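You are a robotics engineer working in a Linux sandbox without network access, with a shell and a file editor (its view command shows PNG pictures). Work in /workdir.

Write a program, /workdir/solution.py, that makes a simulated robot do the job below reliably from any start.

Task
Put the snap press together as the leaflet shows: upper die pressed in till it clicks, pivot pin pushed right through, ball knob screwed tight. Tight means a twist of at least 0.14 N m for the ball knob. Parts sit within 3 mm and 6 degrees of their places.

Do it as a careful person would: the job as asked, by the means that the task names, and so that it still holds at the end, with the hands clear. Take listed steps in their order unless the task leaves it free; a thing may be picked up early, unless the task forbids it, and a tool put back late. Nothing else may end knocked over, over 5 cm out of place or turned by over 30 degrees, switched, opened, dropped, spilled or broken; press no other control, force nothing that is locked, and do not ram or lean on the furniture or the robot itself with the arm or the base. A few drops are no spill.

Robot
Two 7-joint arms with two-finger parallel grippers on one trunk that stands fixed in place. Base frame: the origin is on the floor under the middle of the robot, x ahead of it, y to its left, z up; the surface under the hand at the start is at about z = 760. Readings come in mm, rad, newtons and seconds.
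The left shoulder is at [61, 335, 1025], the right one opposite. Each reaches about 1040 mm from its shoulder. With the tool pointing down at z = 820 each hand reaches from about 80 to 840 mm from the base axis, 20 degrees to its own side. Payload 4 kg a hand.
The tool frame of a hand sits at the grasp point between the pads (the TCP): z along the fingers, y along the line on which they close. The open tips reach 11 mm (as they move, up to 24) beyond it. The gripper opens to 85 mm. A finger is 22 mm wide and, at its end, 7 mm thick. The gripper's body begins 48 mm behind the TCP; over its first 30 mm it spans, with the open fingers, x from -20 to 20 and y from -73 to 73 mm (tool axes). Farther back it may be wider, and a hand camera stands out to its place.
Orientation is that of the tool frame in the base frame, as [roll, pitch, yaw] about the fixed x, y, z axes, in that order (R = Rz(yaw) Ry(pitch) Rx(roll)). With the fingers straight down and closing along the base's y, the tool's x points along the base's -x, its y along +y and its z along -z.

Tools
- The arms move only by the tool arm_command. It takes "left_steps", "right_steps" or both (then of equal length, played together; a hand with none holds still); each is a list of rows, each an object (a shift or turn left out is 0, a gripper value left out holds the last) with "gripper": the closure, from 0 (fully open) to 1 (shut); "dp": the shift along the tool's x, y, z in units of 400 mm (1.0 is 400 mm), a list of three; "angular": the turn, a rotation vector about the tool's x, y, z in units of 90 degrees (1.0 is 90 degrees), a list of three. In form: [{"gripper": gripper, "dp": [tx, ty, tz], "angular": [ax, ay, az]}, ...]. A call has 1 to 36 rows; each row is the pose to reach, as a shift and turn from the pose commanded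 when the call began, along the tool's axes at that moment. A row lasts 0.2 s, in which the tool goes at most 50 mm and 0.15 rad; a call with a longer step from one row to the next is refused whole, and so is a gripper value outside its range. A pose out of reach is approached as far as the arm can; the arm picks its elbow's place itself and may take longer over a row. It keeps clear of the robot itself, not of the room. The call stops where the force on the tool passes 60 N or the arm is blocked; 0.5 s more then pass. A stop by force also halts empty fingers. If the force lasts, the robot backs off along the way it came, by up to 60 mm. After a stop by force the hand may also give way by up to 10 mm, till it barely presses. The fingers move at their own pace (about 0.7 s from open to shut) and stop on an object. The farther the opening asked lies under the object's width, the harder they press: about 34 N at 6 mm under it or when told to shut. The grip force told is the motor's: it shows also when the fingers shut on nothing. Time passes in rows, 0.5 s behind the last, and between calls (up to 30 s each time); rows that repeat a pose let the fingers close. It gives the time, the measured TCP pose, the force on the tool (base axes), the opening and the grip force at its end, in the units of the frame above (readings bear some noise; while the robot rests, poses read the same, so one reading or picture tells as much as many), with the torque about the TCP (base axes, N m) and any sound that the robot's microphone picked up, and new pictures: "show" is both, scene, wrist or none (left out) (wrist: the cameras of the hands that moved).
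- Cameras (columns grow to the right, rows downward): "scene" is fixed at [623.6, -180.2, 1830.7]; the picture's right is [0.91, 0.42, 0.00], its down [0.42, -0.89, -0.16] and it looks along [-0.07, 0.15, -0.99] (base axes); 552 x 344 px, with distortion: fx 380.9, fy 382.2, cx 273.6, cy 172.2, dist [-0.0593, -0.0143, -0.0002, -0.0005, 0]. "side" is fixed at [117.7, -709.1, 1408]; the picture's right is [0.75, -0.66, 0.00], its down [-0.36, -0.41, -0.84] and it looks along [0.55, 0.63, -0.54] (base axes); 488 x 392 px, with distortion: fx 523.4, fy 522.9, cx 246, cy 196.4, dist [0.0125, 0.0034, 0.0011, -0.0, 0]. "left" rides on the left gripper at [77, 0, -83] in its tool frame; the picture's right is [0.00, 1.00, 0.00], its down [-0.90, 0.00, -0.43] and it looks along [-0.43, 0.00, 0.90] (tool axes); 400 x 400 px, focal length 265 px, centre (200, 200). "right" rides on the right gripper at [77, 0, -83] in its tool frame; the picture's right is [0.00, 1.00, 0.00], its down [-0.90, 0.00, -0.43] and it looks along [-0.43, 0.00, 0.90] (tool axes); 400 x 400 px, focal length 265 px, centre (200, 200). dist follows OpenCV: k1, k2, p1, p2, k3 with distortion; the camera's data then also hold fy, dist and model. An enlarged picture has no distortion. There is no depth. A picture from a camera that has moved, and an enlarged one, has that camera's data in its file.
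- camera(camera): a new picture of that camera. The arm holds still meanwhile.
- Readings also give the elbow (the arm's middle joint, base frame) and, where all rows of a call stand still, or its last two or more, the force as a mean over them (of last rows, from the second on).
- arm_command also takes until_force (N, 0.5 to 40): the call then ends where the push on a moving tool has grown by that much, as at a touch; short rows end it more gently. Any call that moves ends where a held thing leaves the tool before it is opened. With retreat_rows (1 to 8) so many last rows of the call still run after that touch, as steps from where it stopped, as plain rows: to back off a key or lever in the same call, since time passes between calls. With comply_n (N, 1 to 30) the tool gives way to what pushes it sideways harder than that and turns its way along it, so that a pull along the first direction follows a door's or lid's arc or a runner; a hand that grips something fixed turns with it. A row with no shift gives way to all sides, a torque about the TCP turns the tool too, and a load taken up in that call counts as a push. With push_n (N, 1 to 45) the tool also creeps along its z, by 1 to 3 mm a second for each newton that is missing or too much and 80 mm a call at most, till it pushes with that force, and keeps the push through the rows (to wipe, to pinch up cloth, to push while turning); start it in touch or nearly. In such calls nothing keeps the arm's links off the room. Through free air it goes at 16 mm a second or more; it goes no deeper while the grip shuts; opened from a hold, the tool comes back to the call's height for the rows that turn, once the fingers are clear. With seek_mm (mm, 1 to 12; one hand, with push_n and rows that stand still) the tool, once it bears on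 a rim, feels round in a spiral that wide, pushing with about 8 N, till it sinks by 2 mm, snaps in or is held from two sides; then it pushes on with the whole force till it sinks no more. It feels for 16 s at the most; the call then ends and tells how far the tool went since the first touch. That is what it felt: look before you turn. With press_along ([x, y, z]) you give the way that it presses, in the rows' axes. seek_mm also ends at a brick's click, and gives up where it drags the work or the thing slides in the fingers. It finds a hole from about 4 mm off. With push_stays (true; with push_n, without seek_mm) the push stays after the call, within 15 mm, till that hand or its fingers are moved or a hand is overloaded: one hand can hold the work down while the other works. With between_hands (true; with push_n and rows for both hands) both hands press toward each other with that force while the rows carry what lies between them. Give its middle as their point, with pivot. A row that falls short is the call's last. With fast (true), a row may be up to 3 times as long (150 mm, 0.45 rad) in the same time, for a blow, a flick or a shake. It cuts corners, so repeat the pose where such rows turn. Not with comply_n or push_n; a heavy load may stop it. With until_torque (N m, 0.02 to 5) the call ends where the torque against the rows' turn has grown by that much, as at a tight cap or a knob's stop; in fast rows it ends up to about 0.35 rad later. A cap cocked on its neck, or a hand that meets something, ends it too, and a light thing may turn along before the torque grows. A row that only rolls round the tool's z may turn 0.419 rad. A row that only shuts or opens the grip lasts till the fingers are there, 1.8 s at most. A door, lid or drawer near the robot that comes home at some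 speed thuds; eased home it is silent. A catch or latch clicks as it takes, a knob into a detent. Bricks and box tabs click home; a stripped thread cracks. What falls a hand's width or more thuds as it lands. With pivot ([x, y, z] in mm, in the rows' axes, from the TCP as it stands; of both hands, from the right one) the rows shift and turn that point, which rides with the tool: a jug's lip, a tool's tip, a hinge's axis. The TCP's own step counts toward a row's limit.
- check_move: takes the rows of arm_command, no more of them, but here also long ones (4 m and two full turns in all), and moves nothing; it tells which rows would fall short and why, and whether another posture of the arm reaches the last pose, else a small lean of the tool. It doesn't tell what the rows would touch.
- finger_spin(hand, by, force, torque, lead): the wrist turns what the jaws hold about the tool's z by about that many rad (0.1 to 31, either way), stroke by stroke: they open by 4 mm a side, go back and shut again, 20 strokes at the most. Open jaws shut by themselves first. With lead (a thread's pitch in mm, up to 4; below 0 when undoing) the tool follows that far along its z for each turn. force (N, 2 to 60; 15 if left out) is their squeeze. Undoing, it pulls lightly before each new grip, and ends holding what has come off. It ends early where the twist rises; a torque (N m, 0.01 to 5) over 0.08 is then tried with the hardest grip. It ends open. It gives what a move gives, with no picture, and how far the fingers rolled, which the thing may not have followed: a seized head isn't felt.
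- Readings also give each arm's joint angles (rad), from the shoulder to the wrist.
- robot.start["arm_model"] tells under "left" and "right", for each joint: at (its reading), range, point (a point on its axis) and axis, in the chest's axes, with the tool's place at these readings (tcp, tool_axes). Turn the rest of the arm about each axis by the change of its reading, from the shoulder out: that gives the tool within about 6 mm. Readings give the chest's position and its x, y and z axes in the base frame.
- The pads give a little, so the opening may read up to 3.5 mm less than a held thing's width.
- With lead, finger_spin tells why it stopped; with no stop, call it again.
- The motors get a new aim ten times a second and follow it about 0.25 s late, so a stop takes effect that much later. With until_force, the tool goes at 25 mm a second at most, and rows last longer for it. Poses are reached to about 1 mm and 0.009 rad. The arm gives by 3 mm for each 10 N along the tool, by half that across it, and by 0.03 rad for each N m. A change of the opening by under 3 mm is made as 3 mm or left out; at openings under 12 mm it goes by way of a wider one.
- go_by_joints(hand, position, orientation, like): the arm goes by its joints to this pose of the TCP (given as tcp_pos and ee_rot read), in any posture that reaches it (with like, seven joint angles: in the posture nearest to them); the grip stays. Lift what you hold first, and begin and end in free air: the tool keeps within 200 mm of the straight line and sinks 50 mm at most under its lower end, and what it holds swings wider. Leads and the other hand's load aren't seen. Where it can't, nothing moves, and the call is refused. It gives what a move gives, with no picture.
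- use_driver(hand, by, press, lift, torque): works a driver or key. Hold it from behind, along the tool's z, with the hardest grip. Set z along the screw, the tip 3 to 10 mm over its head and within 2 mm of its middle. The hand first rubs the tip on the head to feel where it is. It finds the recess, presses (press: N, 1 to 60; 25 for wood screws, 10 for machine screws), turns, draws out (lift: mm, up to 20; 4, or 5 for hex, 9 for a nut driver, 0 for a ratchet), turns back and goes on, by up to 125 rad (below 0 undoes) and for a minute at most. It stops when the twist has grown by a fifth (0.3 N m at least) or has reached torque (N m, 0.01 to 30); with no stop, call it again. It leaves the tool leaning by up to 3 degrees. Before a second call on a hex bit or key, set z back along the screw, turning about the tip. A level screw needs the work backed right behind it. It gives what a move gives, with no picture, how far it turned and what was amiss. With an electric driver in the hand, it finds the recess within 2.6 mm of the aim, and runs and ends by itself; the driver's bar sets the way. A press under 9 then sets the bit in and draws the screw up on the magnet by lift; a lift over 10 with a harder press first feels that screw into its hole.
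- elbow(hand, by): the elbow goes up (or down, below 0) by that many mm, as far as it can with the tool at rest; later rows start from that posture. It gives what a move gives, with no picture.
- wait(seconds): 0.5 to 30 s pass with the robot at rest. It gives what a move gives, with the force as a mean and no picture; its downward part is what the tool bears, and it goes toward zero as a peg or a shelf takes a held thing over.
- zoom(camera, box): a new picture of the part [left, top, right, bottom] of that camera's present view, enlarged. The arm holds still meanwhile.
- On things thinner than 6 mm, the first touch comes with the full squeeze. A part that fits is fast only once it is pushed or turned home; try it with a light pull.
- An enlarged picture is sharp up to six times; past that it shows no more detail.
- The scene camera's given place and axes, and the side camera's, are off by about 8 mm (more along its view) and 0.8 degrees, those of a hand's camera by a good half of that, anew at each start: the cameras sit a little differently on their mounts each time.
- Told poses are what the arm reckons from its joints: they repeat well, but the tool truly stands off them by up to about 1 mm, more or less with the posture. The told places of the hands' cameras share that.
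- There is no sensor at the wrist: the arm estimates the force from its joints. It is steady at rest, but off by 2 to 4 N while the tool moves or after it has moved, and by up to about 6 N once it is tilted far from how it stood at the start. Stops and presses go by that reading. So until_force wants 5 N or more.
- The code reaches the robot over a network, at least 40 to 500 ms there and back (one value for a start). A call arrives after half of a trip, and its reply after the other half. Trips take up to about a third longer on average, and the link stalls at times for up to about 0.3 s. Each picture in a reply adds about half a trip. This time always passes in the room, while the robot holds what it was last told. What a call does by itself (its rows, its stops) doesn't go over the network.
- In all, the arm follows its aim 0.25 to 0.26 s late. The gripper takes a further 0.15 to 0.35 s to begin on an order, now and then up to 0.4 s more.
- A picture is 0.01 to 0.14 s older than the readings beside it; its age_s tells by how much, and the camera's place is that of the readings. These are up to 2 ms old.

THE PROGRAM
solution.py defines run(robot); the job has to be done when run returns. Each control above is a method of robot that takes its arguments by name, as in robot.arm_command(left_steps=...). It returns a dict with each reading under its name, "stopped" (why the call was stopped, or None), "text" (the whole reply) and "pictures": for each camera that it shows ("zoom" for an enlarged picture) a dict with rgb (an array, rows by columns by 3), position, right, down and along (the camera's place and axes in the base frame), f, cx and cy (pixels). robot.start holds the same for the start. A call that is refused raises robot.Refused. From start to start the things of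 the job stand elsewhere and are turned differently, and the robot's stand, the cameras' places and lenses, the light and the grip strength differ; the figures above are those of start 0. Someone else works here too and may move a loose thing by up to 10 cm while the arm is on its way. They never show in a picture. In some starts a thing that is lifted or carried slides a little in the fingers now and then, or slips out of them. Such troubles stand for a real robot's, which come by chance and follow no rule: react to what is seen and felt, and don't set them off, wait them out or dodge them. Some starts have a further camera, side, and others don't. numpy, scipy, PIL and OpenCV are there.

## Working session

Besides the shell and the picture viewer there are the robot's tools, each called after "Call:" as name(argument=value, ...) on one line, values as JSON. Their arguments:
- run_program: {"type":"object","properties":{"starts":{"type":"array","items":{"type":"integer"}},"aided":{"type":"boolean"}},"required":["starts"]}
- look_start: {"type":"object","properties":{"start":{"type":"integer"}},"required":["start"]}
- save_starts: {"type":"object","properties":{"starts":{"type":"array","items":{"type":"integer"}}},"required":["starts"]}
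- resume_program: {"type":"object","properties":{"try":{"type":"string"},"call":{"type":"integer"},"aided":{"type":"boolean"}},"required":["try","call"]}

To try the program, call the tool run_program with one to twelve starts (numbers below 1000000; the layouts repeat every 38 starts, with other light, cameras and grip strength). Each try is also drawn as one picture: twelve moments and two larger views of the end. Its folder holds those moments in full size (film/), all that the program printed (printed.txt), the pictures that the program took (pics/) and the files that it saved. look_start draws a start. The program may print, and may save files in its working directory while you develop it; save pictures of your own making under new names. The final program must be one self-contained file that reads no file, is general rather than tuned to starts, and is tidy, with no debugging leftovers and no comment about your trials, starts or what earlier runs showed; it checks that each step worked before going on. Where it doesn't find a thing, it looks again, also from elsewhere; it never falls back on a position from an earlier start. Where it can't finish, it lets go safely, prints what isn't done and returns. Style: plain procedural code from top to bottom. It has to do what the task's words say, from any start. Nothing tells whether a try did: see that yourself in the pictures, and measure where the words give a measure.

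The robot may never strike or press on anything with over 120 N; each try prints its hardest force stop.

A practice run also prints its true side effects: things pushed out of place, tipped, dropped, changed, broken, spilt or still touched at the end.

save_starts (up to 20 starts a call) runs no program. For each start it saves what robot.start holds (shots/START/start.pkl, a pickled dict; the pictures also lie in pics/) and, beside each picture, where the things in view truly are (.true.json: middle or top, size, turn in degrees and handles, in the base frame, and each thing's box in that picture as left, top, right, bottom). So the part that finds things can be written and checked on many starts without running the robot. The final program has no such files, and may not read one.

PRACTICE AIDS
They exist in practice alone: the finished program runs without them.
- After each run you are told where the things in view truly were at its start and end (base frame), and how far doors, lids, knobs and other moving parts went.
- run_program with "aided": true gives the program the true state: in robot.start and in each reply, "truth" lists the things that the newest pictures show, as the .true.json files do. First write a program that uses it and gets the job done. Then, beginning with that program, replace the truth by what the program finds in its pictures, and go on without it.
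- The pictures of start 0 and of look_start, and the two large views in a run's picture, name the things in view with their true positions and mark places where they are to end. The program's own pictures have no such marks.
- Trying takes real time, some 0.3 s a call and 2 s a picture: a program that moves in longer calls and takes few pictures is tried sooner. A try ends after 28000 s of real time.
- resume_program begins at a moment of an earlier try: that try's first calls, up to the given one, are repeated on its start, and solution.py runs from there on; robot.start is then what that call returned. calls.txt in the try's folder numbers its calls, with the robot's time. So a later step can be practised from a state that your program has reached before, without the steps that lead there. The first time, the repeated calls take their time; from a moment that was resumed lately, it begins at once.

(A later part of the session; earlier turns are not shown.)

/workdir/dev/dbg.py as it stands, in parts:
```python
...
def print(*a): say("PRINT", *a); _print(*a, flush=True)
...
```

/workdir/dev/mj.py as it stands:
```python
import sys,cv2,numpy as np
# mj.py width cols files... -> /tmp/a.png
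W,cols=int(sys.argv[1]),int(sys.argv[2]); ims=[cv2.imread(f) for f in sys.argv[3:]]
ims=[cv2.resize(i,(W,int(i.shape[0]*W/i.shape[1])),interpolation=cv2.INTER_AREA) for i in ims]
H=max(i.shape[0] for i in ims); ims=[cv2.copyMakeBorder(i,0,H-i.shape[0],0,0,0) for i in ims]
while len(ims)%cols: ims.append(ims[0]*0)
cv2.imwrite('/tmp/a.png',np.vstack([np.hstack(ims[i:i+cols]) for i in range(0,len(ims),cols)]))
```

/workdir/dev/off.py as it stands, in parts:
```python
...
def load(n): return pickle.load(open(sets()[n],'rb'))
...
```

```bash
cd /workdir; sed -n 60,110p runs/039_start77/log.txt | grep -v "None truth" | cut -c1-200; python3 dev/mj.py 1200 1 runs/039_start77/v22_m_ram.jpg runs/039_start77/v24_m_ram.jpg; python3 - <<'E'
import cv2,numpy as np
a=cv2.imread('/tmp/a.png'); b=cv2.imread('/workdir/runs/039_start77/v23_m_ram.jpg'); b=cv2.resize(b,(400,400))
a=cv2.imread('/workdir/runs/039_start77/v22_m_ram.jpg'); a=cv2.resize(a,(1200,400))
c=cv2.imread('/workdir/runs/039_start77/v24_m_ram.jpg'); c=cv2.resize(c,(800,400))
cv2.imwrite('/tmp/a.png',np.vstack([a,np.hstack([b,c])]))
E
```

```text
[309 680s]  novelties [array([793., 591.]), array([661., 182.]), array([592., 299.])]
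[327 722s]  v32_r_ram [759.2 551.7 834.4] z[ 0.19  0.45 -0.87] sup 0.42 truth [664.0, 184.0, 773.0] y-152.0 t96
[327 722s]  examine ram [793. 591. 806.] False
[336 745s]  v33_r_ram [663.7 183.7 772.6] z[-0.88 -0.46  0.11] sup 0.92 truth [664.0, 184.0, 773.0] y-152.0 t96
[336 746s]  v34_r_knob [565.  257.3 804.3] z[0. 0. 1.] sup 0.94 truth [566.0, 257.0, 804.0] y-57.0 t0
[336 746s]  v35_r_pin [775.4  -5.3 778.4] z[-0.97 -0.25 -0.  ] sup 0.87 truth [775.0, -4.0, 778.0] y-73.0 t90
[336 746s]  examine ram [665. 184. 772.] True
[336 748s]  plan left shank slope 76 cost 2.4 10
[344 760s]  last_look left ram [-0.3   0.19 -1.42]
[353 769s]  grip left ram 24.4 -> 15.9 [ 0.3 -1.4 -2.8]
[383 832s]  v37_m_ram moved [2.25 0.37 1.39] [ 0.  -0.6 -0. ] sup [0.83 0.91 0.95] [0.82 0.9  0.92] frame moved [0.1 0. ] 
[394 848s]  v38_m_ram moved [-1.25  0.15  0.36] [ 0.  -1.5 -0. ] sup [1.] [0.88] frame moved [0.  1.1] 
[394 848s]  seat_ram True d[ 0.57  1.52 37.45] tilt[-0.2 -1.5] yaw 90.1
[404 863s]  v39_m_ram None sup [0.22 0.02] [0.69 0.87] frame moved [-0.  0.] 
[414 881s]  v40_m_ram moved [  0.15  -0.67 -31.78] [-0.   0.1 -0.7] sup [0.99 0.88 0.89 1.  ] [0.72 0.88 0.85 0.94] frame moved [-0.2 -0.6] 
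[414 881s] PRINT ram: the ram isn't in its place
[414 881s] ===== recover
[421 894s] ===== ram
[429 908s]  v41_r_ram [549.4  94.8 878.7] z[0. 0. 1.] sup 0.85 truth [550.0, 95.0, 878.0] y50.0 t180
[429 908s]  examine ram [550.  96. 879.] True
[429 909s] PRINT ram: no hand can take the ram where it is
[429 909s] ===== recover
[434 918s] ===== ram
[443 932s]  v42_r_ram [550.   95.1 878.6] z[0. 0. 1.] sup 0.85 truth [550.0, 95.0, 878.0] y50.0 t180
[443 932s]  examine ram [549.  95. 879.] True
[443 934s] PRINT ram: no hand can take the ram where it is
[443 934s] ===== recover
[454 953s] ===== ram
[466 976s]  v43_r_ram [549.6  95.1 878.6] z[0. 0. 1.] sup 0.89 truth [550.0, 95.0, 878.0] y50.0 t180
[466 976s]  examine ram [550.  95. 879.] True
[466 977s] PRINT ram: no hand can take the ram where it is
[466 977s] ===== recover
[477 992s] ===== ram
[487 1006s]  v44_r_ram [550.1  95.2 878.6] z[0. 0. 1.] sup 0.87 truth [550.0, 95.0, 878.0] y50.0 t180
[487 1006s]  examine ram [550.  95. 879.] True
[487 1007s] PRINT ram: no hand can take the ram where it is
[487 1007s] ===== recover
[495 1022s] ===== ram
[506 1039s]  v45_r_ram [549.9  95.6 878.5] z[0. 0. 1.] sup 0.90 truth [550.0, 95.0, 878.0] y50.0 t180
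[506 1039s]  examine ram [550.  95. 879.] True
[506 1041s] PRINT ram: no hand can take the ram where it is
[506 1041s] ===== recover
[514 1057s] ===== ram
[526 1072s]  v46_r_ram [549.5  95.  878.6] z[0. 0. 1.] sup 0.83 truth [550.0, 95.0, 878.0] y50.0 t180
[526 1072s]  examine ram [550.  96. 879.] True
[526 1075s] PRINT ram: no hand can take the ram where it is
[526 1075s] ===== recover
[535 1087s] ===== ram
```

View /tmp/a.png

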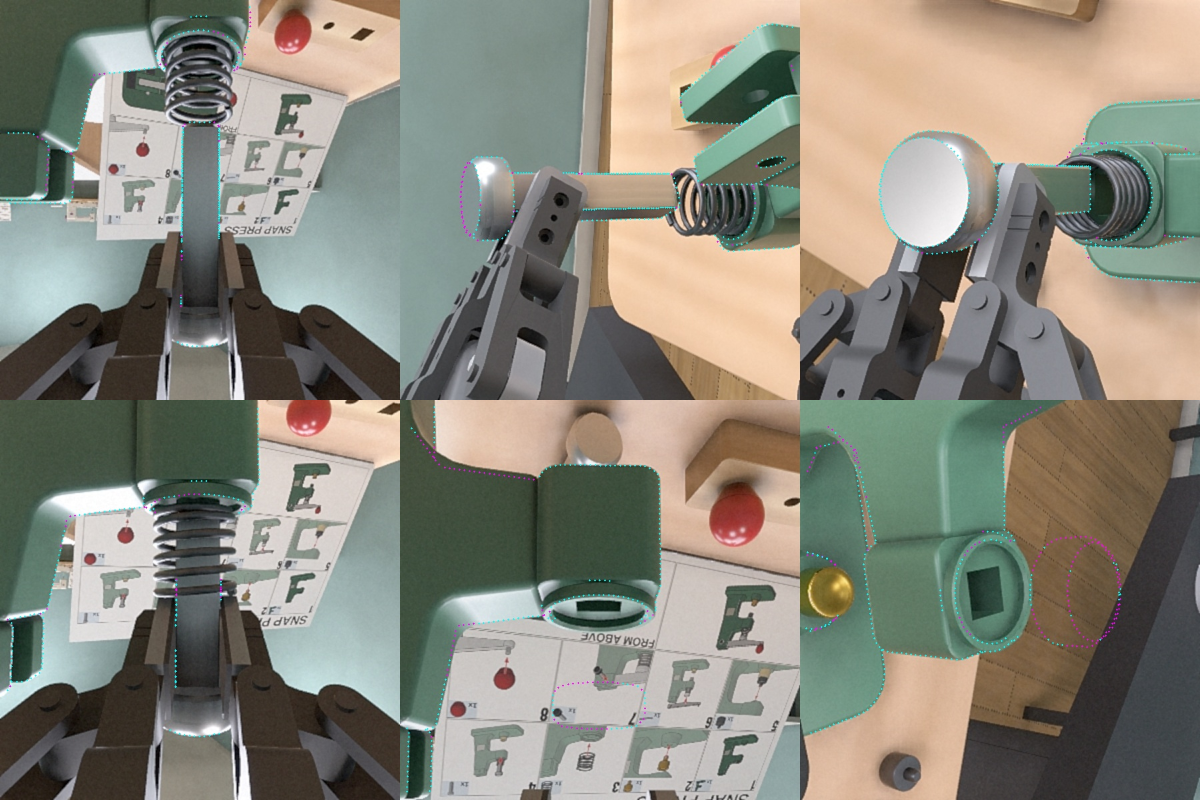

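```bash
cd /workdir; python3 - <<'E'
import glob,re
for f in sorted(glob.glob('runs/03[49]_start*/log.txt')):
    out=[]; plan=''
    for l in open(f):
        m=re.search(r'plan (\w+) (\S+) slope (-?\d+)',l)
        if m: plan=m.group(2)+m.group(3)
        m=re.search(r'\[(\d+) .*grip (\w)\w+ ([a-z ]+) [\d.]+ -> ([\d.]+)',l)
        if m: out.append('%s(%s)'%(m.group(3)[:3],plan or 'ho')); plan=''; n0=int(m.group(1))
        m=re.search(r'\[(\d+) .*slipped',l)
        if m: out[-1]+='!!%d'%(int(m.group(1))-n0)
        m=re.search(r'v\d+_m_(\w+) moved \[([^\]]*)\] \[([^\]]*)\]',l)
        if m and out:
            d=[float(x) for x in m.group(2).split()]; r=[float(x) for x in m.group(3).split()]
            if (max(map(abs,d))>2.8 or max(map(abs,r))>5) and out[-1][:3]==m.group(1)[:3]: out[-1]+='~[%.0f,%.0f,%.0f°]'%(d[0],d[2],r[1])
    print(f[5:16].replace('_start','/'),' '.join(out))
E
```

```text
034/50 low(body28) spr(top70) ram(head74) upp(stem80)!!4 upp(stem89) upp(ho) lev(-9569) pin(head59) kno(7575)!!8 kno(6058)~[1,-2,-0°]~[1,-2,0°]~[1,-2,0°]~[1,-2,0°]~[0,-2,-0°]
034/51 low(body28)~[5,6,-0°] spr(top70) ram(head60) upp(stem79) upp(ho) lev(-5588)~[4,-2,0°] pin(head59) kno(7574)~[0,-2,-0°]
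034/52 low(body27) spr(top89) ram(head75)!!1 ram(head75)!!5 ram(head36)~[0,-1,-1°] upp(stem89) upp(ho) lev(-9549)~[10,7,8°] pin(head89)
034/53 low(body27)~[3,5,-0°] spr(top69) ram(head75) upp(stem89) upp(ho) lev(-9588) lev(ho)~[5,1,3°]~[-1,7,16°] lev(ho)~[-5,2,1°] lev(ho) pin(head57) kno(7574)~[0,5,-0°]
034/54 low(body20) spr(top69) ram(head59) upp(stem89) upp(ho) lev(-9569)~[-0,-3,-0°]~[-1,4,-0°] pin(head74) kno(6059)~[-1,-3,-0°]
034/55 low(body27)!!2 low(body28) spr(top89) ram(head59)
034/56 low(body28) spr(top89) ram(head75)
034/57 low(body27)!!5 low(shank87) low(ho)!!9 low(shank86) low(ho) spr(top89)~[-2,4,2°] ram(head74) upp(stem79)~[0,-3,-0°] upp(ho) lev(-9549) lev(-9585)~[-1,1,-10°] lev(-9581) pin(head56) kno(9089)
034/76 low(body27) spr(top89)~[0,0,-6°] ram(head60)~[1,0,1°] upp(stem89) upp(ho) lev(-9569) pin(head59)!!1
034/79 low(body27) spr(top89) ram(head74)!!2 ram(head74) upp(stem79) upp(ho) lev(-9569)!!2 lev(-9568)~[-1,-3,19°]~[-1,-1,18°]~[6,-1,-0°] pin(head58) kno(7574)~[0,-2,0°]~[-1,-2,0°]~[-1,-3,-0°]~[-1,-2,0°]~[1,-2,1°]~[1,-2,0°]~[0,-2,0°]~[0,-2,-0°]
039/11 low(body28) spr(top89) ram(shank30) upp(stem89) upp(stem79)!!2 upp(stem80)!!8 upp(ends88)!!7 upp(body72)!!8
039/77 low(body19) spr(top89) ram(shank30)~[1,3,-0°] ram(shank76)~[0,-32,0°]
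039/78 low(body20) spr(top70) ram(shank29) upp(stem89) upp(ho)~[-4,1,1°] lev(-9575)!!3 lev(-4688)!!2 lev(-4689)~[5,3,12°] pin(head57) kno(6059)~[-0,0,-0°]
039/80 low(body19) spr(top70) ram(shank29) upp(stem89) upp(stem89) upp(ho) lev(-4689) pin(head59) kno(7575)
039/81 low(body20) spr(top69) ram(shank30) upp(stem79) upp(ho) lev(-4688) pin(head61) kno(6059)~[0,0,-1°]
039/82 low(body20) spr(top89) ram(shank30) upp(stem89) upp(ho)~[-3,2,2°] lev(-9586) pin(head58) kno(7575)
039/84 low(body20) spr(top69)!!2 spr(top59) ram(shank29) upp(stem80)!!3 upp(stem79)!!9 upp(body81) upp(ho) upp(ho) lev(-9569)~[3,6,-2°] pin(head56) kno(7574)
039/87 low(body20) spr(top69) ram(shank30) upp(stem89) upp(ho) lev(-9586) pin(head74) kno(7574)
039/93 low(body28) spr(top89) ram(shank29) upp(stem89) upp(ho) lev(-9570)~[5,0,-2°] lev(-9562) pin(head56) kno(6076)~[1,-1,15°]
039/94 low(body20) spr(top89) ram(shank29) upp(stem89) upp(ho) lev(-4670) lev(ho) pin(head61) kno(7574)
```

```bash
cd /workdir; python3 - <<'E'
import pickle,numpy as np
np.set_printoptions(precision=0,suppress=True)
S=pickle.load(open('runs/039_start117/state_596.pkl','rb')); print(S['things']['upper die'][:3,3], S['places'].round())
E
sed -n 585,600p runs/039_start117/calls.txt | tr '\n' ';'; ls runs/039_start117/film; grep -n "ho\b\|hand_over\|PRINT\|plan \|put_down\|REFUSED\|STOPPED\|ease\|press \|hold_down\|seat_\|check" runs/039_start93/log.txt | awk -F: '$1>40' | cut -c1-170 | head -70
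```

```text
[688. 169. 760.] [[ 586.   19.]
 [ 753.  155.]
 [ 751.  199.]
 [ 445. -216.]
 [ 748.  244.]
 [ 479.  -11.]
 [ 616. -181.]
 [ 634.  218.]
 [ 624. -181.]
 [ 751.  200.]
 [ 457. -215.]]
585 1113.5 s arm_command;586 1114.4 s arm_command;587 1115.3 s arm_command;588 1116.9 s arm_command;589 1118.4 s arm_command;590 1120.7 s arm_command;591 1128.4 s go_by_joints;592 1129.7 s go_by_joints;593 1131.1 s go_by_joints;594 1132.2 s go_by_joints;595 1134.2 s go_by_joints;596 1135.8 s go_by_joints;597 1139.6 s go_by_joints;598 1143.2 s go_by_joints;599 1146.8 s go_by_joints;600 1150.4 s go_by_joints;00_0s.png
01_68s.png
02_121s.png
03_200s.png
04_316s.png
05_487s.png
06_787s.png
07_974s.png
08_1173s.png
09_1368s.png
10_1648s.png
11_1892s.png
41:[225 501s]  plan left shank slope 29 cost 0.7 39
45:[272 588s]  ease l went 9.3 short 27.54 F [ 0.2  -1.27 -0.7 ]
46:[272 588s]  seat_ram False d[-0.17  0.95 76.46] tilt[ 0.1 -0.3] yaw 0.1
48:[291 626s]  ease l went 4.5 short 3.78 F [-0.59 -0.01  2.3 ]
49:[292 636s]  STOPPED arm_command stopped in row 8 (left hand): it sank and bears again, or is held from two sides; the commanded pose is now the measured one
50:[292 636s]  press l 8 z 33.9 [-1.1  0.9]
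52:[294 640s]  seat_ram True d[-0.57  1.22 36.91] tilt[-0.2  0.4] yaw 0.1
54:[309 663s]  check ram -0.05 d[-0.07  0.03 -0.05] tilt[-0.1  0.2] yaw -0.2 truth [641.0, -154.0, 910.0] y-150.0 t180
60:[319 680s]  plan right stem slope 80 cost 7.5 8
62:[342 707s] PRINT upper die: the fingers missed the upper die
65:[355 732s]  check ram -0.02 d[ 0.26 -0.11 -0.02] tilt[-0.4  0.2] yaw -0.4 truth [641.0, -154.0, 910.0] y-150.0 t180
77:[385 785s]  plan left stem slope 89 cost 8.4 6
80:[404 807s]  hand_over left [648.  62. 824.]
84:[470 946s]  STOPPED arm_command stopped in row 8 (left hand): the arm was blocked; the commanded pose is now the measured one
85:[470 946s]  press l 40 z 982.2 [ 1.9 -0.4]
86:[473 956s]  press l 34 z 982.1 [32.2 -0.1]
87:[474 964s]  STOPPED arm_command stopped in row 8 (left hand): the arm was blocked; the commanded pose is now the measured one
88:[474 964s]  press l 34 z 982.0 [ 0.3 -0.9]
89:[474 964s]  hold_down left 40 True [ 0.2 -1.2  0.3] slope 46
90:[488 1010s]  press r 12 z 3.7 [  5.8 -11.9]
91:[489 1014s]  press r 2 z -1.4 [ 0.7 -2.4]
93:[518 1072s]  STOPPED arm_command stopped in row 8 (left hand): the arm was blocked; the commanded pose is now the measured one
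94:[518 1072s]  press l 40 z 982.3 [0.2 1.9]
95:[522 1081s]  press l 34 z 982.2 [32.1  1.7]
96:[523 1089s]  STOPPED arm_command stopped in row 8 (left hand): the arm was blocked; the commanded pose is now the measured one
97:[523 1089s]  press l 34 z 982.1 [-1.1  1.7]
98:[523 1089s]  hold_down left 40 True [ 1.  -0.5 -1.1] slope 46
99:[536 1126s]  press r 12 z 4.5 [  6.1 -11.5]
100:[537 1131s]  press r 2 z -1.6 [ 2.1 -0.5]
102:[563 1198s]  press l 40 z 982.5 [37.4  0.1]
103:[564 1205s]  STOPPED arm_command stopped in row 8 (left hand): the arm was blocked; the commanded pose is now the measured one
104:[564 1205s]  press l 40 z 982.3 [0.2 0.3]
105:[564 1205s]  hold_down left 40 True [-0.1  0.3  0.2] slope 47
106:[577 1240s]  press r 12 z 4.5 [  6.6 -12.2]
107:[578 1244s]  press r 2 z -1.5 [ 2.  -1.7]
108:[581 1251s] PRINT upper die: the upper die didn't go in
111:[611 1313s]  check ram 0.06 d[ 0.59 -0.15  0.06] tilt[-0.6  0.3] yaw -0.6 truth [641.0, -154.0, 910.0] y-150.0 t180
114:[663 1421s]  press l 40 z 978.8 [36.3  0.3]
115:[664 1428s]  STOPPED arm_command stopped in row 8 (left hand): the arm was blocked; the commanded pose is now the measured one
116:[664 1428s]  press l 40 z 978.7 [-0.7  0.9]
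117:[664 1428s]  hold_down left 40 True [-0.1 -1.7 -0.7] slope 30
118:[678 1464s]  press r 12 z 5.7 [  7.2 -12. ]
119:[679 1468s]  press r 2 z -1.2 [ 1.4 -2. ]
121:[710 1533s]  STOPPED arm_command stopped in row 8 (left hand): the arm was blocked; the commanded pose is now the measured one
122:[710 1533s]  press l 40 z 981.9 [ 0.9 -0.1]
123:[713 1540s]  press l 34 z 982.1 [32.6 -0.6]
124:[714 1545s]  press l 34 z 981.9 [34.2 -0.6]
125:[714 1545s]  hold_down left 40 True [-3.9  4.4 34.2] slope 47
127:[728 1587s]  press r 12 z -0.0 [ 34.3 -12.2]
128:[729 1593s]  press r 2 z -0.2 [34.1 -4.5]
130:[749 1626s]  check upper die -0.08 d[ 0.08 -0.5  -0.08] tilt[0.3 0.2] yaw -0.0 truth [642.0, -155.0, 860.0] y-121.0 t180
136:[762 1659s]  plan right -95 slope 70 cost 0.5 32
138:[784 1696s]  press l 10 z 790.7 [10.2  0.9]
139:[785 1699s]  press l 10 z 790.7 [9.4 1. ]
140:[785 1699s]  hold_down left 10 True [-2.9  2.4  9.4] slope 34
143:[829 1800s]  ease r went 5.3 short 1.80 F [-2.04  0.24  1.3 ]
144:[836 1815s]  ease r went 21.3 short 1.84 F [-2.18 -0.6  -1.4 ]
145:[842 1825s]  seat_lever True d[2.14 0.56 0.75] tilt[ 0.  -0.2] yaw 0.1
148:[864 1855s] PRINT lever: the lever isn't in its place
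153:[880 1889s]  plan right -95 slope 62 cost 0.8 32
157:[925 1985s]  seat_lever True d[ 0.36 -0.28  0.09] tilt[0.2 0.1] yaw -0.0
159:[933 1997s]  check lever -0.07 d[ 0.09 -0.43 -0.07] tilt[-0.3  0.1] yaw 0.0 truth [641.0, -156.0, 974.0] y30.0 t0
164:[940 2009s]  plan right head slope 56 cost 2.1 9
169:[1015 2120s]  check pin 0.65 d[ 0.55 -0.86  0.65] tilt[-0.3 -0.1] yaw -0.1 truth [718.0, -115.0, 968.0] y29.0 t91
174:[1032 2149s]  plan left 60 slope 76 cost 0.8 28
179:[1094 2245s]  check knob 7.45 d[ 0.38 -0.14  7.45] tilt[0.  0.5] yaw 0.5 truth [555.0, -204.0, 1005.0] y-161.0 t0
182:[1106 2264s]  check pin 0.52 d[ 0.84 -0.79  0.52] tilt[ 0.3 -0.4] yaw -0.0 truth [718.0, -115.0, 968.0] y30.0 t91
189:[1207 2598s]  check knob 0.68 d[ 0.25 -0.4   0.68] tilt[-0.   1.3] yaw 1.2 truth [554.0, -202.0, 997.0] y-162.0 t0
192:[1213 2604s]  check pin 0.89 d[-0.03 -0.84  0.89] tilt[-0.2 -0.9] yaw -0.0 truth [718.0, -116.0, 968.0] y29.0 t91
193:[1217 2608s] PRINT The press is put together.
```

```bash
cd /workdir; python3 dev/mj.py 1100 1 runs/039_start117/v43_survey.jpg
```

```text
(no output)
```

View /tmp/a.png

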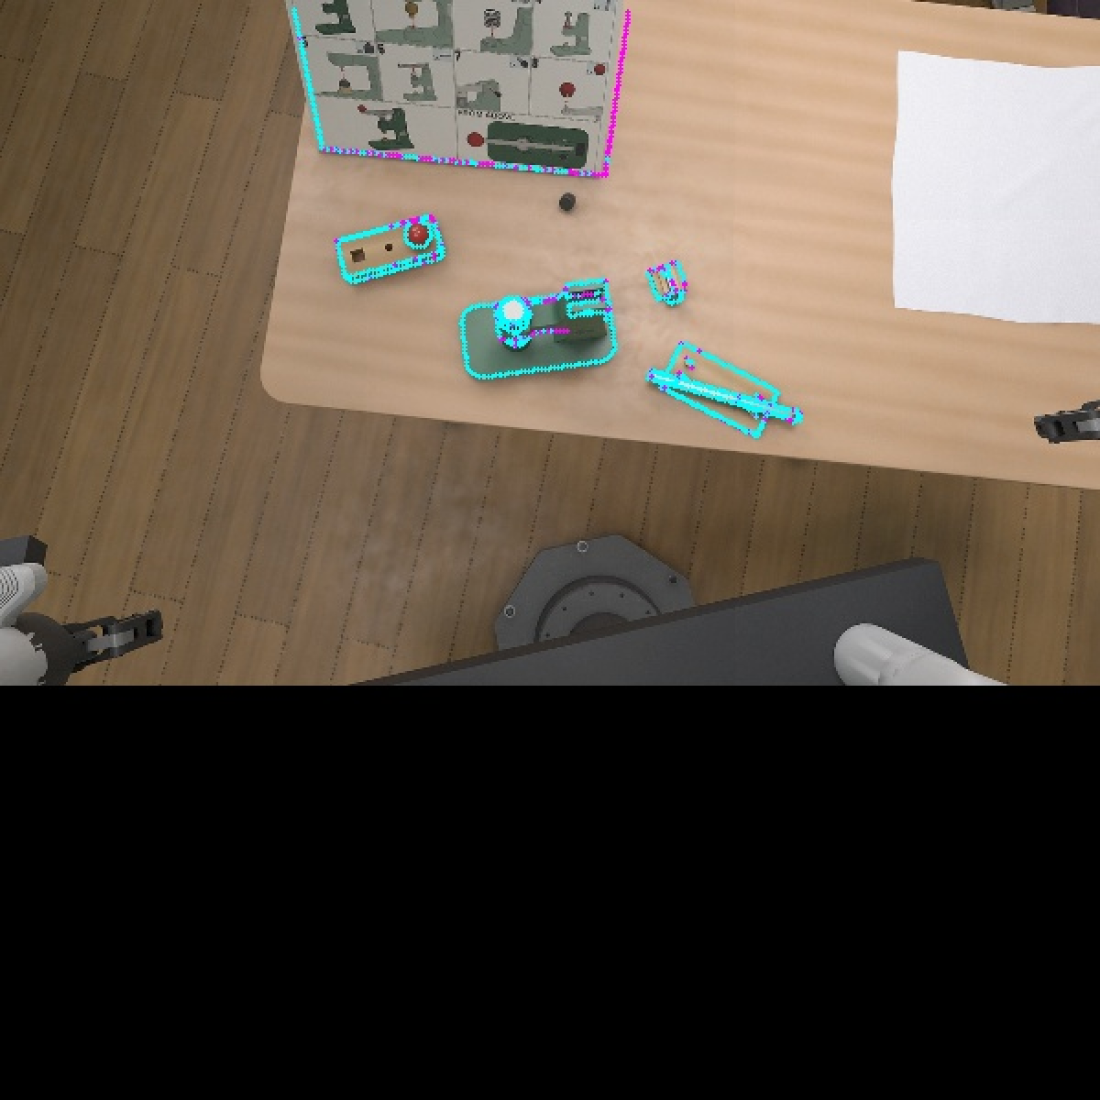

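```bash
cd /workdir; sed -n 141,148p runs/039_start93/log.txt | cut -c1-200; grep -h "seat_lever\|check lever" runs/039_start*/log.txt | cut -c1-120; echo; grep -h -B6 "fell short" runs/039_start84/log.txt | cut -c1-170; echo; grep -h -B3 "no longer\|missed the upper" runs/039_start87/log.txt runs/039_start93/log.txt| cut -c1-170; grep -h -A8 "missed the upper" runs/039_start93/log.txt| grep -v None | cut -c1-170; echo; for s in 78 80 81 82 84 87 93 94; do echo $s $(awk '/===== tighten/{f=1} f' runs/039_start$s/log.txt | grep "stroke\|centre\|check\|=====" | sed 's/heard.*//; s/ d\[.*//; s/ [0-9]*s\]//; s/twist//; s/[a-z]*: snap//' | tr -s ' ' | tr '\n' ';' | cut -c1-420); done
```

```text
[786 1701s]  grip right lever 20.0 -> 12.0 [-0.7  0.3  2.3]
[821 1786s]  v48_m_lever moved [ 1.51 -0.04  0.57] [-2.5  0.1 -0.6] sup [0.98 0.93 0.89] [0.9  0.83 0.85] frame moved [1.  0.3] 
[829 1800s]  ease r went 5.3 short 1.80 F [-2.04  0.24  1.3 ]
[836 1815s]  ease r went 21.3 short 1.84 F [-2.18 -0.6  -1.4 ]
[842 1825s]  seat_lever True d[2.14 0.56 0.75] tilt[ 0.  -0.2] yaw 0.1
[850 1835s]  v49_m_lever moved [4.96 1.38 0.21] [-0.3 -2.3 -0.7] sup [0.9  0.43] [0.87 0.88] frame moved [-0.4  0. ] 
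[864 1855s]  v50_m_lever moved [0.29 1.4  1.04] [-0.8 -3.7 -0.8] sup [0.85 0.44 0.43 0.46] [0.86 0.88 0.83 0.78] frame moved [0.1 0.1] 
[864 1855s] PRINT lever: the lever isn't in its place
[726 1536s]  seat_lever True d[ 0.5  -0.05  0.35] tilt[-0.1 -0.1] yaw 0.1
[740 1554s]  check lever -0.48 d[ 0.84 -0.6  -0.48] tilt[-0.3  0.3] yaw -0.7 truth [605.0, -15.0, 974.0] y107.0 t0
[602 1199s]  seat_lever True d[-0.52 -0.08  0.52] tilt[-0.2  0.2] yaw -0.0
[617 1219s]  check lever -0.47 d[-0.28 -0.   -0.47] tilt[-0.1  0. ] yaw 0.0 truth [626.0, -88.0, 974.0] y-84.0 t0
[574 1402s]  seat_lever True d[ 0.16 -0.24  0.2 ] tilt[ 0. -0.] yaw 0.3
[593 1427s]  check lever -0.28 d[ 0.14  0.92 -0.28] tilt[-0.3 -0.1] yaw 0.2 truth [658.0, -79.0, 974.0] y171.0 t0
[570 1158s]  seat_lever True d[ 0.07 -0.26  0.03] tilt[0.4 0.1] yaw -0.3
[579 1170s]  check lever -0.20 d[ 0.32 -0.55 -0.2 ] tilt[-0.6 -0. ] yaw -0.1 truth [585.0, -154.0, 974.0] y-179.0 t0
[813 1570s]  seat_lever True d[-0.07 -0.61 -0.03] tilt[0.3 0.3] yaw 0.0
[825 1584s]  check lever -0.18 d[ 0.12 -0.21 -0.18] tilt[-0.2 -0.1] yaw 0.2 truth [644.0, 27.0, 974.0] y-116.0 t0
[590 1428s]  seat_lever True d[0.15 0.57 0.3 ] tilt[-0.  -0.2] yaw -0.0
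[600 1444s]  check lever -0.23 d[ 0.56  0.7  -0.23] tilt[-0.2 -0.2] yaw 0.1 truth [526.0, -84.0, 974.0] y4.0 t0
[842 1825s]  seat_lever True d[2.14 0.56 0.75] tilt[ 0.  -0.2] yaw 0.1
[925 1985s]  seat_lever True d[ 0.36 -0.28  0.09] tilt[0.2 0.1] yaw -0.0
[933 1997s]  check lever -0.07 d[ 0.09 -0.43 -0.07] tilt[-0.3  0.1] yaw 0.0 truth [641.0, -156.0, 974.0] y30.0 t0
[584 1227s]  seat_lever True d[0.9  0.08 0.24] tilt[ 0.2 -0.1] yaw 0.2
[592 1238s]  check lever 0.02 d[0.06 0.05 0.02] tilt[-0.3  0.1] yaw -0.2 truth [510.0, -64.0, 974.0] y-92.0 t0

[658 1234s]  examine lever [ 419. -283.  776.] True
[658 1238s]  plan right -95 slope 69 cost 0.6 24
[662 1249s]  last_look right lever [ 0.24 -0.54  0.38]
[666 1254s]  grip right lever 19.6 -> 11.9 [-0.8 -0.1 -0.3]
[701 1331s]  v53_m_lever moved [-0.5  -0.62  0.18] [-0.6 -0.1  0. ] sup [0.97 0.94 0.96] [0.87 0.96 0.83] frame moved [ 0.2 -0.4] 
[720 1366s]  ease r went 18.1 short 8.71 F [ 0.08 -1.52 -3.4 ]
[720 1366s] PRINT lever: the right arm fell short

[479 1088s]  v33_r_pin [ 534.9 -252.7  774. ] z[0.98 0.17 0.03] sup 0.59 truth [533.0, -242.0, 778.0] y-82.0 t90
[479 1088s]  examine lever [ 574. -400.  776.] True
[479 1090s]  plan right -95 slope 89 cost 0.2 22
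[482 1098s] PRINT lever: the lever is no longer where it was
--
[319 678s]  examine upper die [633. 122. 772.] True
[319 680s]  plan right stem slope 80 cost 7.5 8
[331 696s]  last_look right upper die [-0.72 -0.81 -0.32]
[342 707s] PRINT upper die: the fingers missed the upper die
[342 707s] PRINT upper die: the fingers missed the upper die
[342 707s] ===== recover
[355 732s]  v29_m_ram moved [ 0.08 -0.17 -0.05] [-0.1 -0.3 -0.1] sup [0.93 0.9 ] [0.93 0.78] frame moved [-0.2 -0. ] 
[355 732s]  check ram -0.02 d[ 0.26 -0.11 -0.02] tilt[-0.4  0.2] yaw -0.4 truth [641.0, -154.0, 910.0] y-150.0 t180
[355 732s] ===== upper die
[366 756s]  examine upper die [632. 122. 773.] False

78 [900 ===== tighten;[912 check pin 0.38;[938 centre_knob right 75;[998 stroke 35/4.5 0.17 ;[1000 stroke 35/4.5 0.32 ;[1002 stroke 20/4.5 0.33 ;[1006 stroke 35/4.5 0.24 ;[1008 stroke 20/4.5 0.40 ;[1010 stroke 20/4.5 0.21 ;[1017 check knob 0.22;[1017 ===== straighten;[1037 centre_knob right 75;[1045 check knob 0.50;[1057 check pin 7.51;[1072 check pin 0.06;
80 [755 ===== tighten;[765 check pin 0.57;[783 centre_knob right 75;[795 stroke 90/4.5 0.24 ;[813 stroke 90/4.5 0.26 ;[821 stroke 90/4.5 0.26 ;[853 stroke 35/4.5 0.15 ;[855 stroke 35/4.5 0.67 ;[857 stroke 20/4.5 0.51 ;[859 stroke 20/4.5 0.12 ;[861 stroke 35/4.5 0.49 ;[863 stroke 20/4.5 0.28 ;[865 stroke 20/4.5 0.16 ;[867 stroke 35/4.5 0.38 ;[869 stroke 20/4.5 0.21 ;[871 stroke 20/4.5 0.28 ;[882 check knob 0.36;[882 ====
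81 [770 ===== tighten;[776 check pin 0.56;[787 centre_knob right 60;[805 stroke 90/4.5 0.13 ;[847 stroke 35/4.5 0.37 ;[849 stroke 20/4.5 0.38 ;[851 stroke 20/4.5 0.28 ;[858 check knob 0.46;[858 ===== straighten;[875 centre_knob right 60;[882 check knob 0.28;[888 check pin 12.03;[919 check pin 0.09;
82 [754 ===== tighten;[763 check pin 0.04;[780 centre_knob right 75;[794 stroke 90/4.5 0.12 ;[814 stroke 90/4.5 0.13 ;[838 stroke 35/4.5 0.26 ;[840 stroke 20/4.5 0.26 ;[842 stroke 20/4.5 0.20 ;[844 stroke 35/4.5 0.30 ;[846 stroke 20/4.5 0.15 ;[848 stroke 35/4.5 0.20 ;[852 stroke 35/4.5 0.23 ;[854 stroke 20/4.5 0.21 ;[856 stroke 20/4.5 0.25 ;[865 check knob 0.48;[865 ===== straighten;[873 check pin 2.10;[897 check pin 0.
84 [997 ===== tighten;[1008 check pin 0.79;[1029 centre_knob left 75;[1037 stroke 90/4.5 0.15 ;[1073 stroke 35/4.5 0.14 ;[1075 stroke 35/4.5 0.11 ;[1093 stroke 35/4.5 0.29 ;[1095 stroke 20/4.5 0.16 ;[1097 stroke 35/4.5 0.39 ;[1099 stroke 20/4.5 0.30 ;[1101 stroke 20/4.5 0.31 ;[1111 check knob 0.50;[1111 ===== straighten;[1122 check pin 2.54;[1143 check pin -0.16;
87 [756 ===== tighten;[763 check pin 1.12;[779 centre_knob right 90;[795 stroke 90/4.5 0.22 ;[841 stroke 35/4.5 0.33 ;[843 stroke 20/4.5 0.29 ;[845 stroke 20/4.5 0.32 ;[852 check knob 0.54;[852 ===== straighten;[870 centre_knob right 90;[877 check knob 0.53;[883 check pin 4.39;[899 check pin 0.13;
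93 [1094 ===== tighten;[1106 check pin 0.52;[1132 centre_knob right 90;[1196 stroke 35/4.5 0.42 ;[1198 stroke 20/4.5 0.25 ;[1200 stroke 20/4.5 0.27 ;[1207 check knob 0.68;[1207 ===== straighten;[1213 check pin 0.89;
94 [736 ===== tighten;[747 check pin 0.72;[772 centre_knob left 90;[800 stroke 90/4.5 0.11 ;[810 stroke 90/4.5 0.14 ;[816 stroke 35/4.5 0.14 ;[832 stroke 35/4.5 0.24 ;[834 stroke 20/4.5 0.34 ;[836 stroke 20/4.5 0.42 ;[844 check knob -0.37;[844 ===== straighten;[853 check pin 0.73;
```

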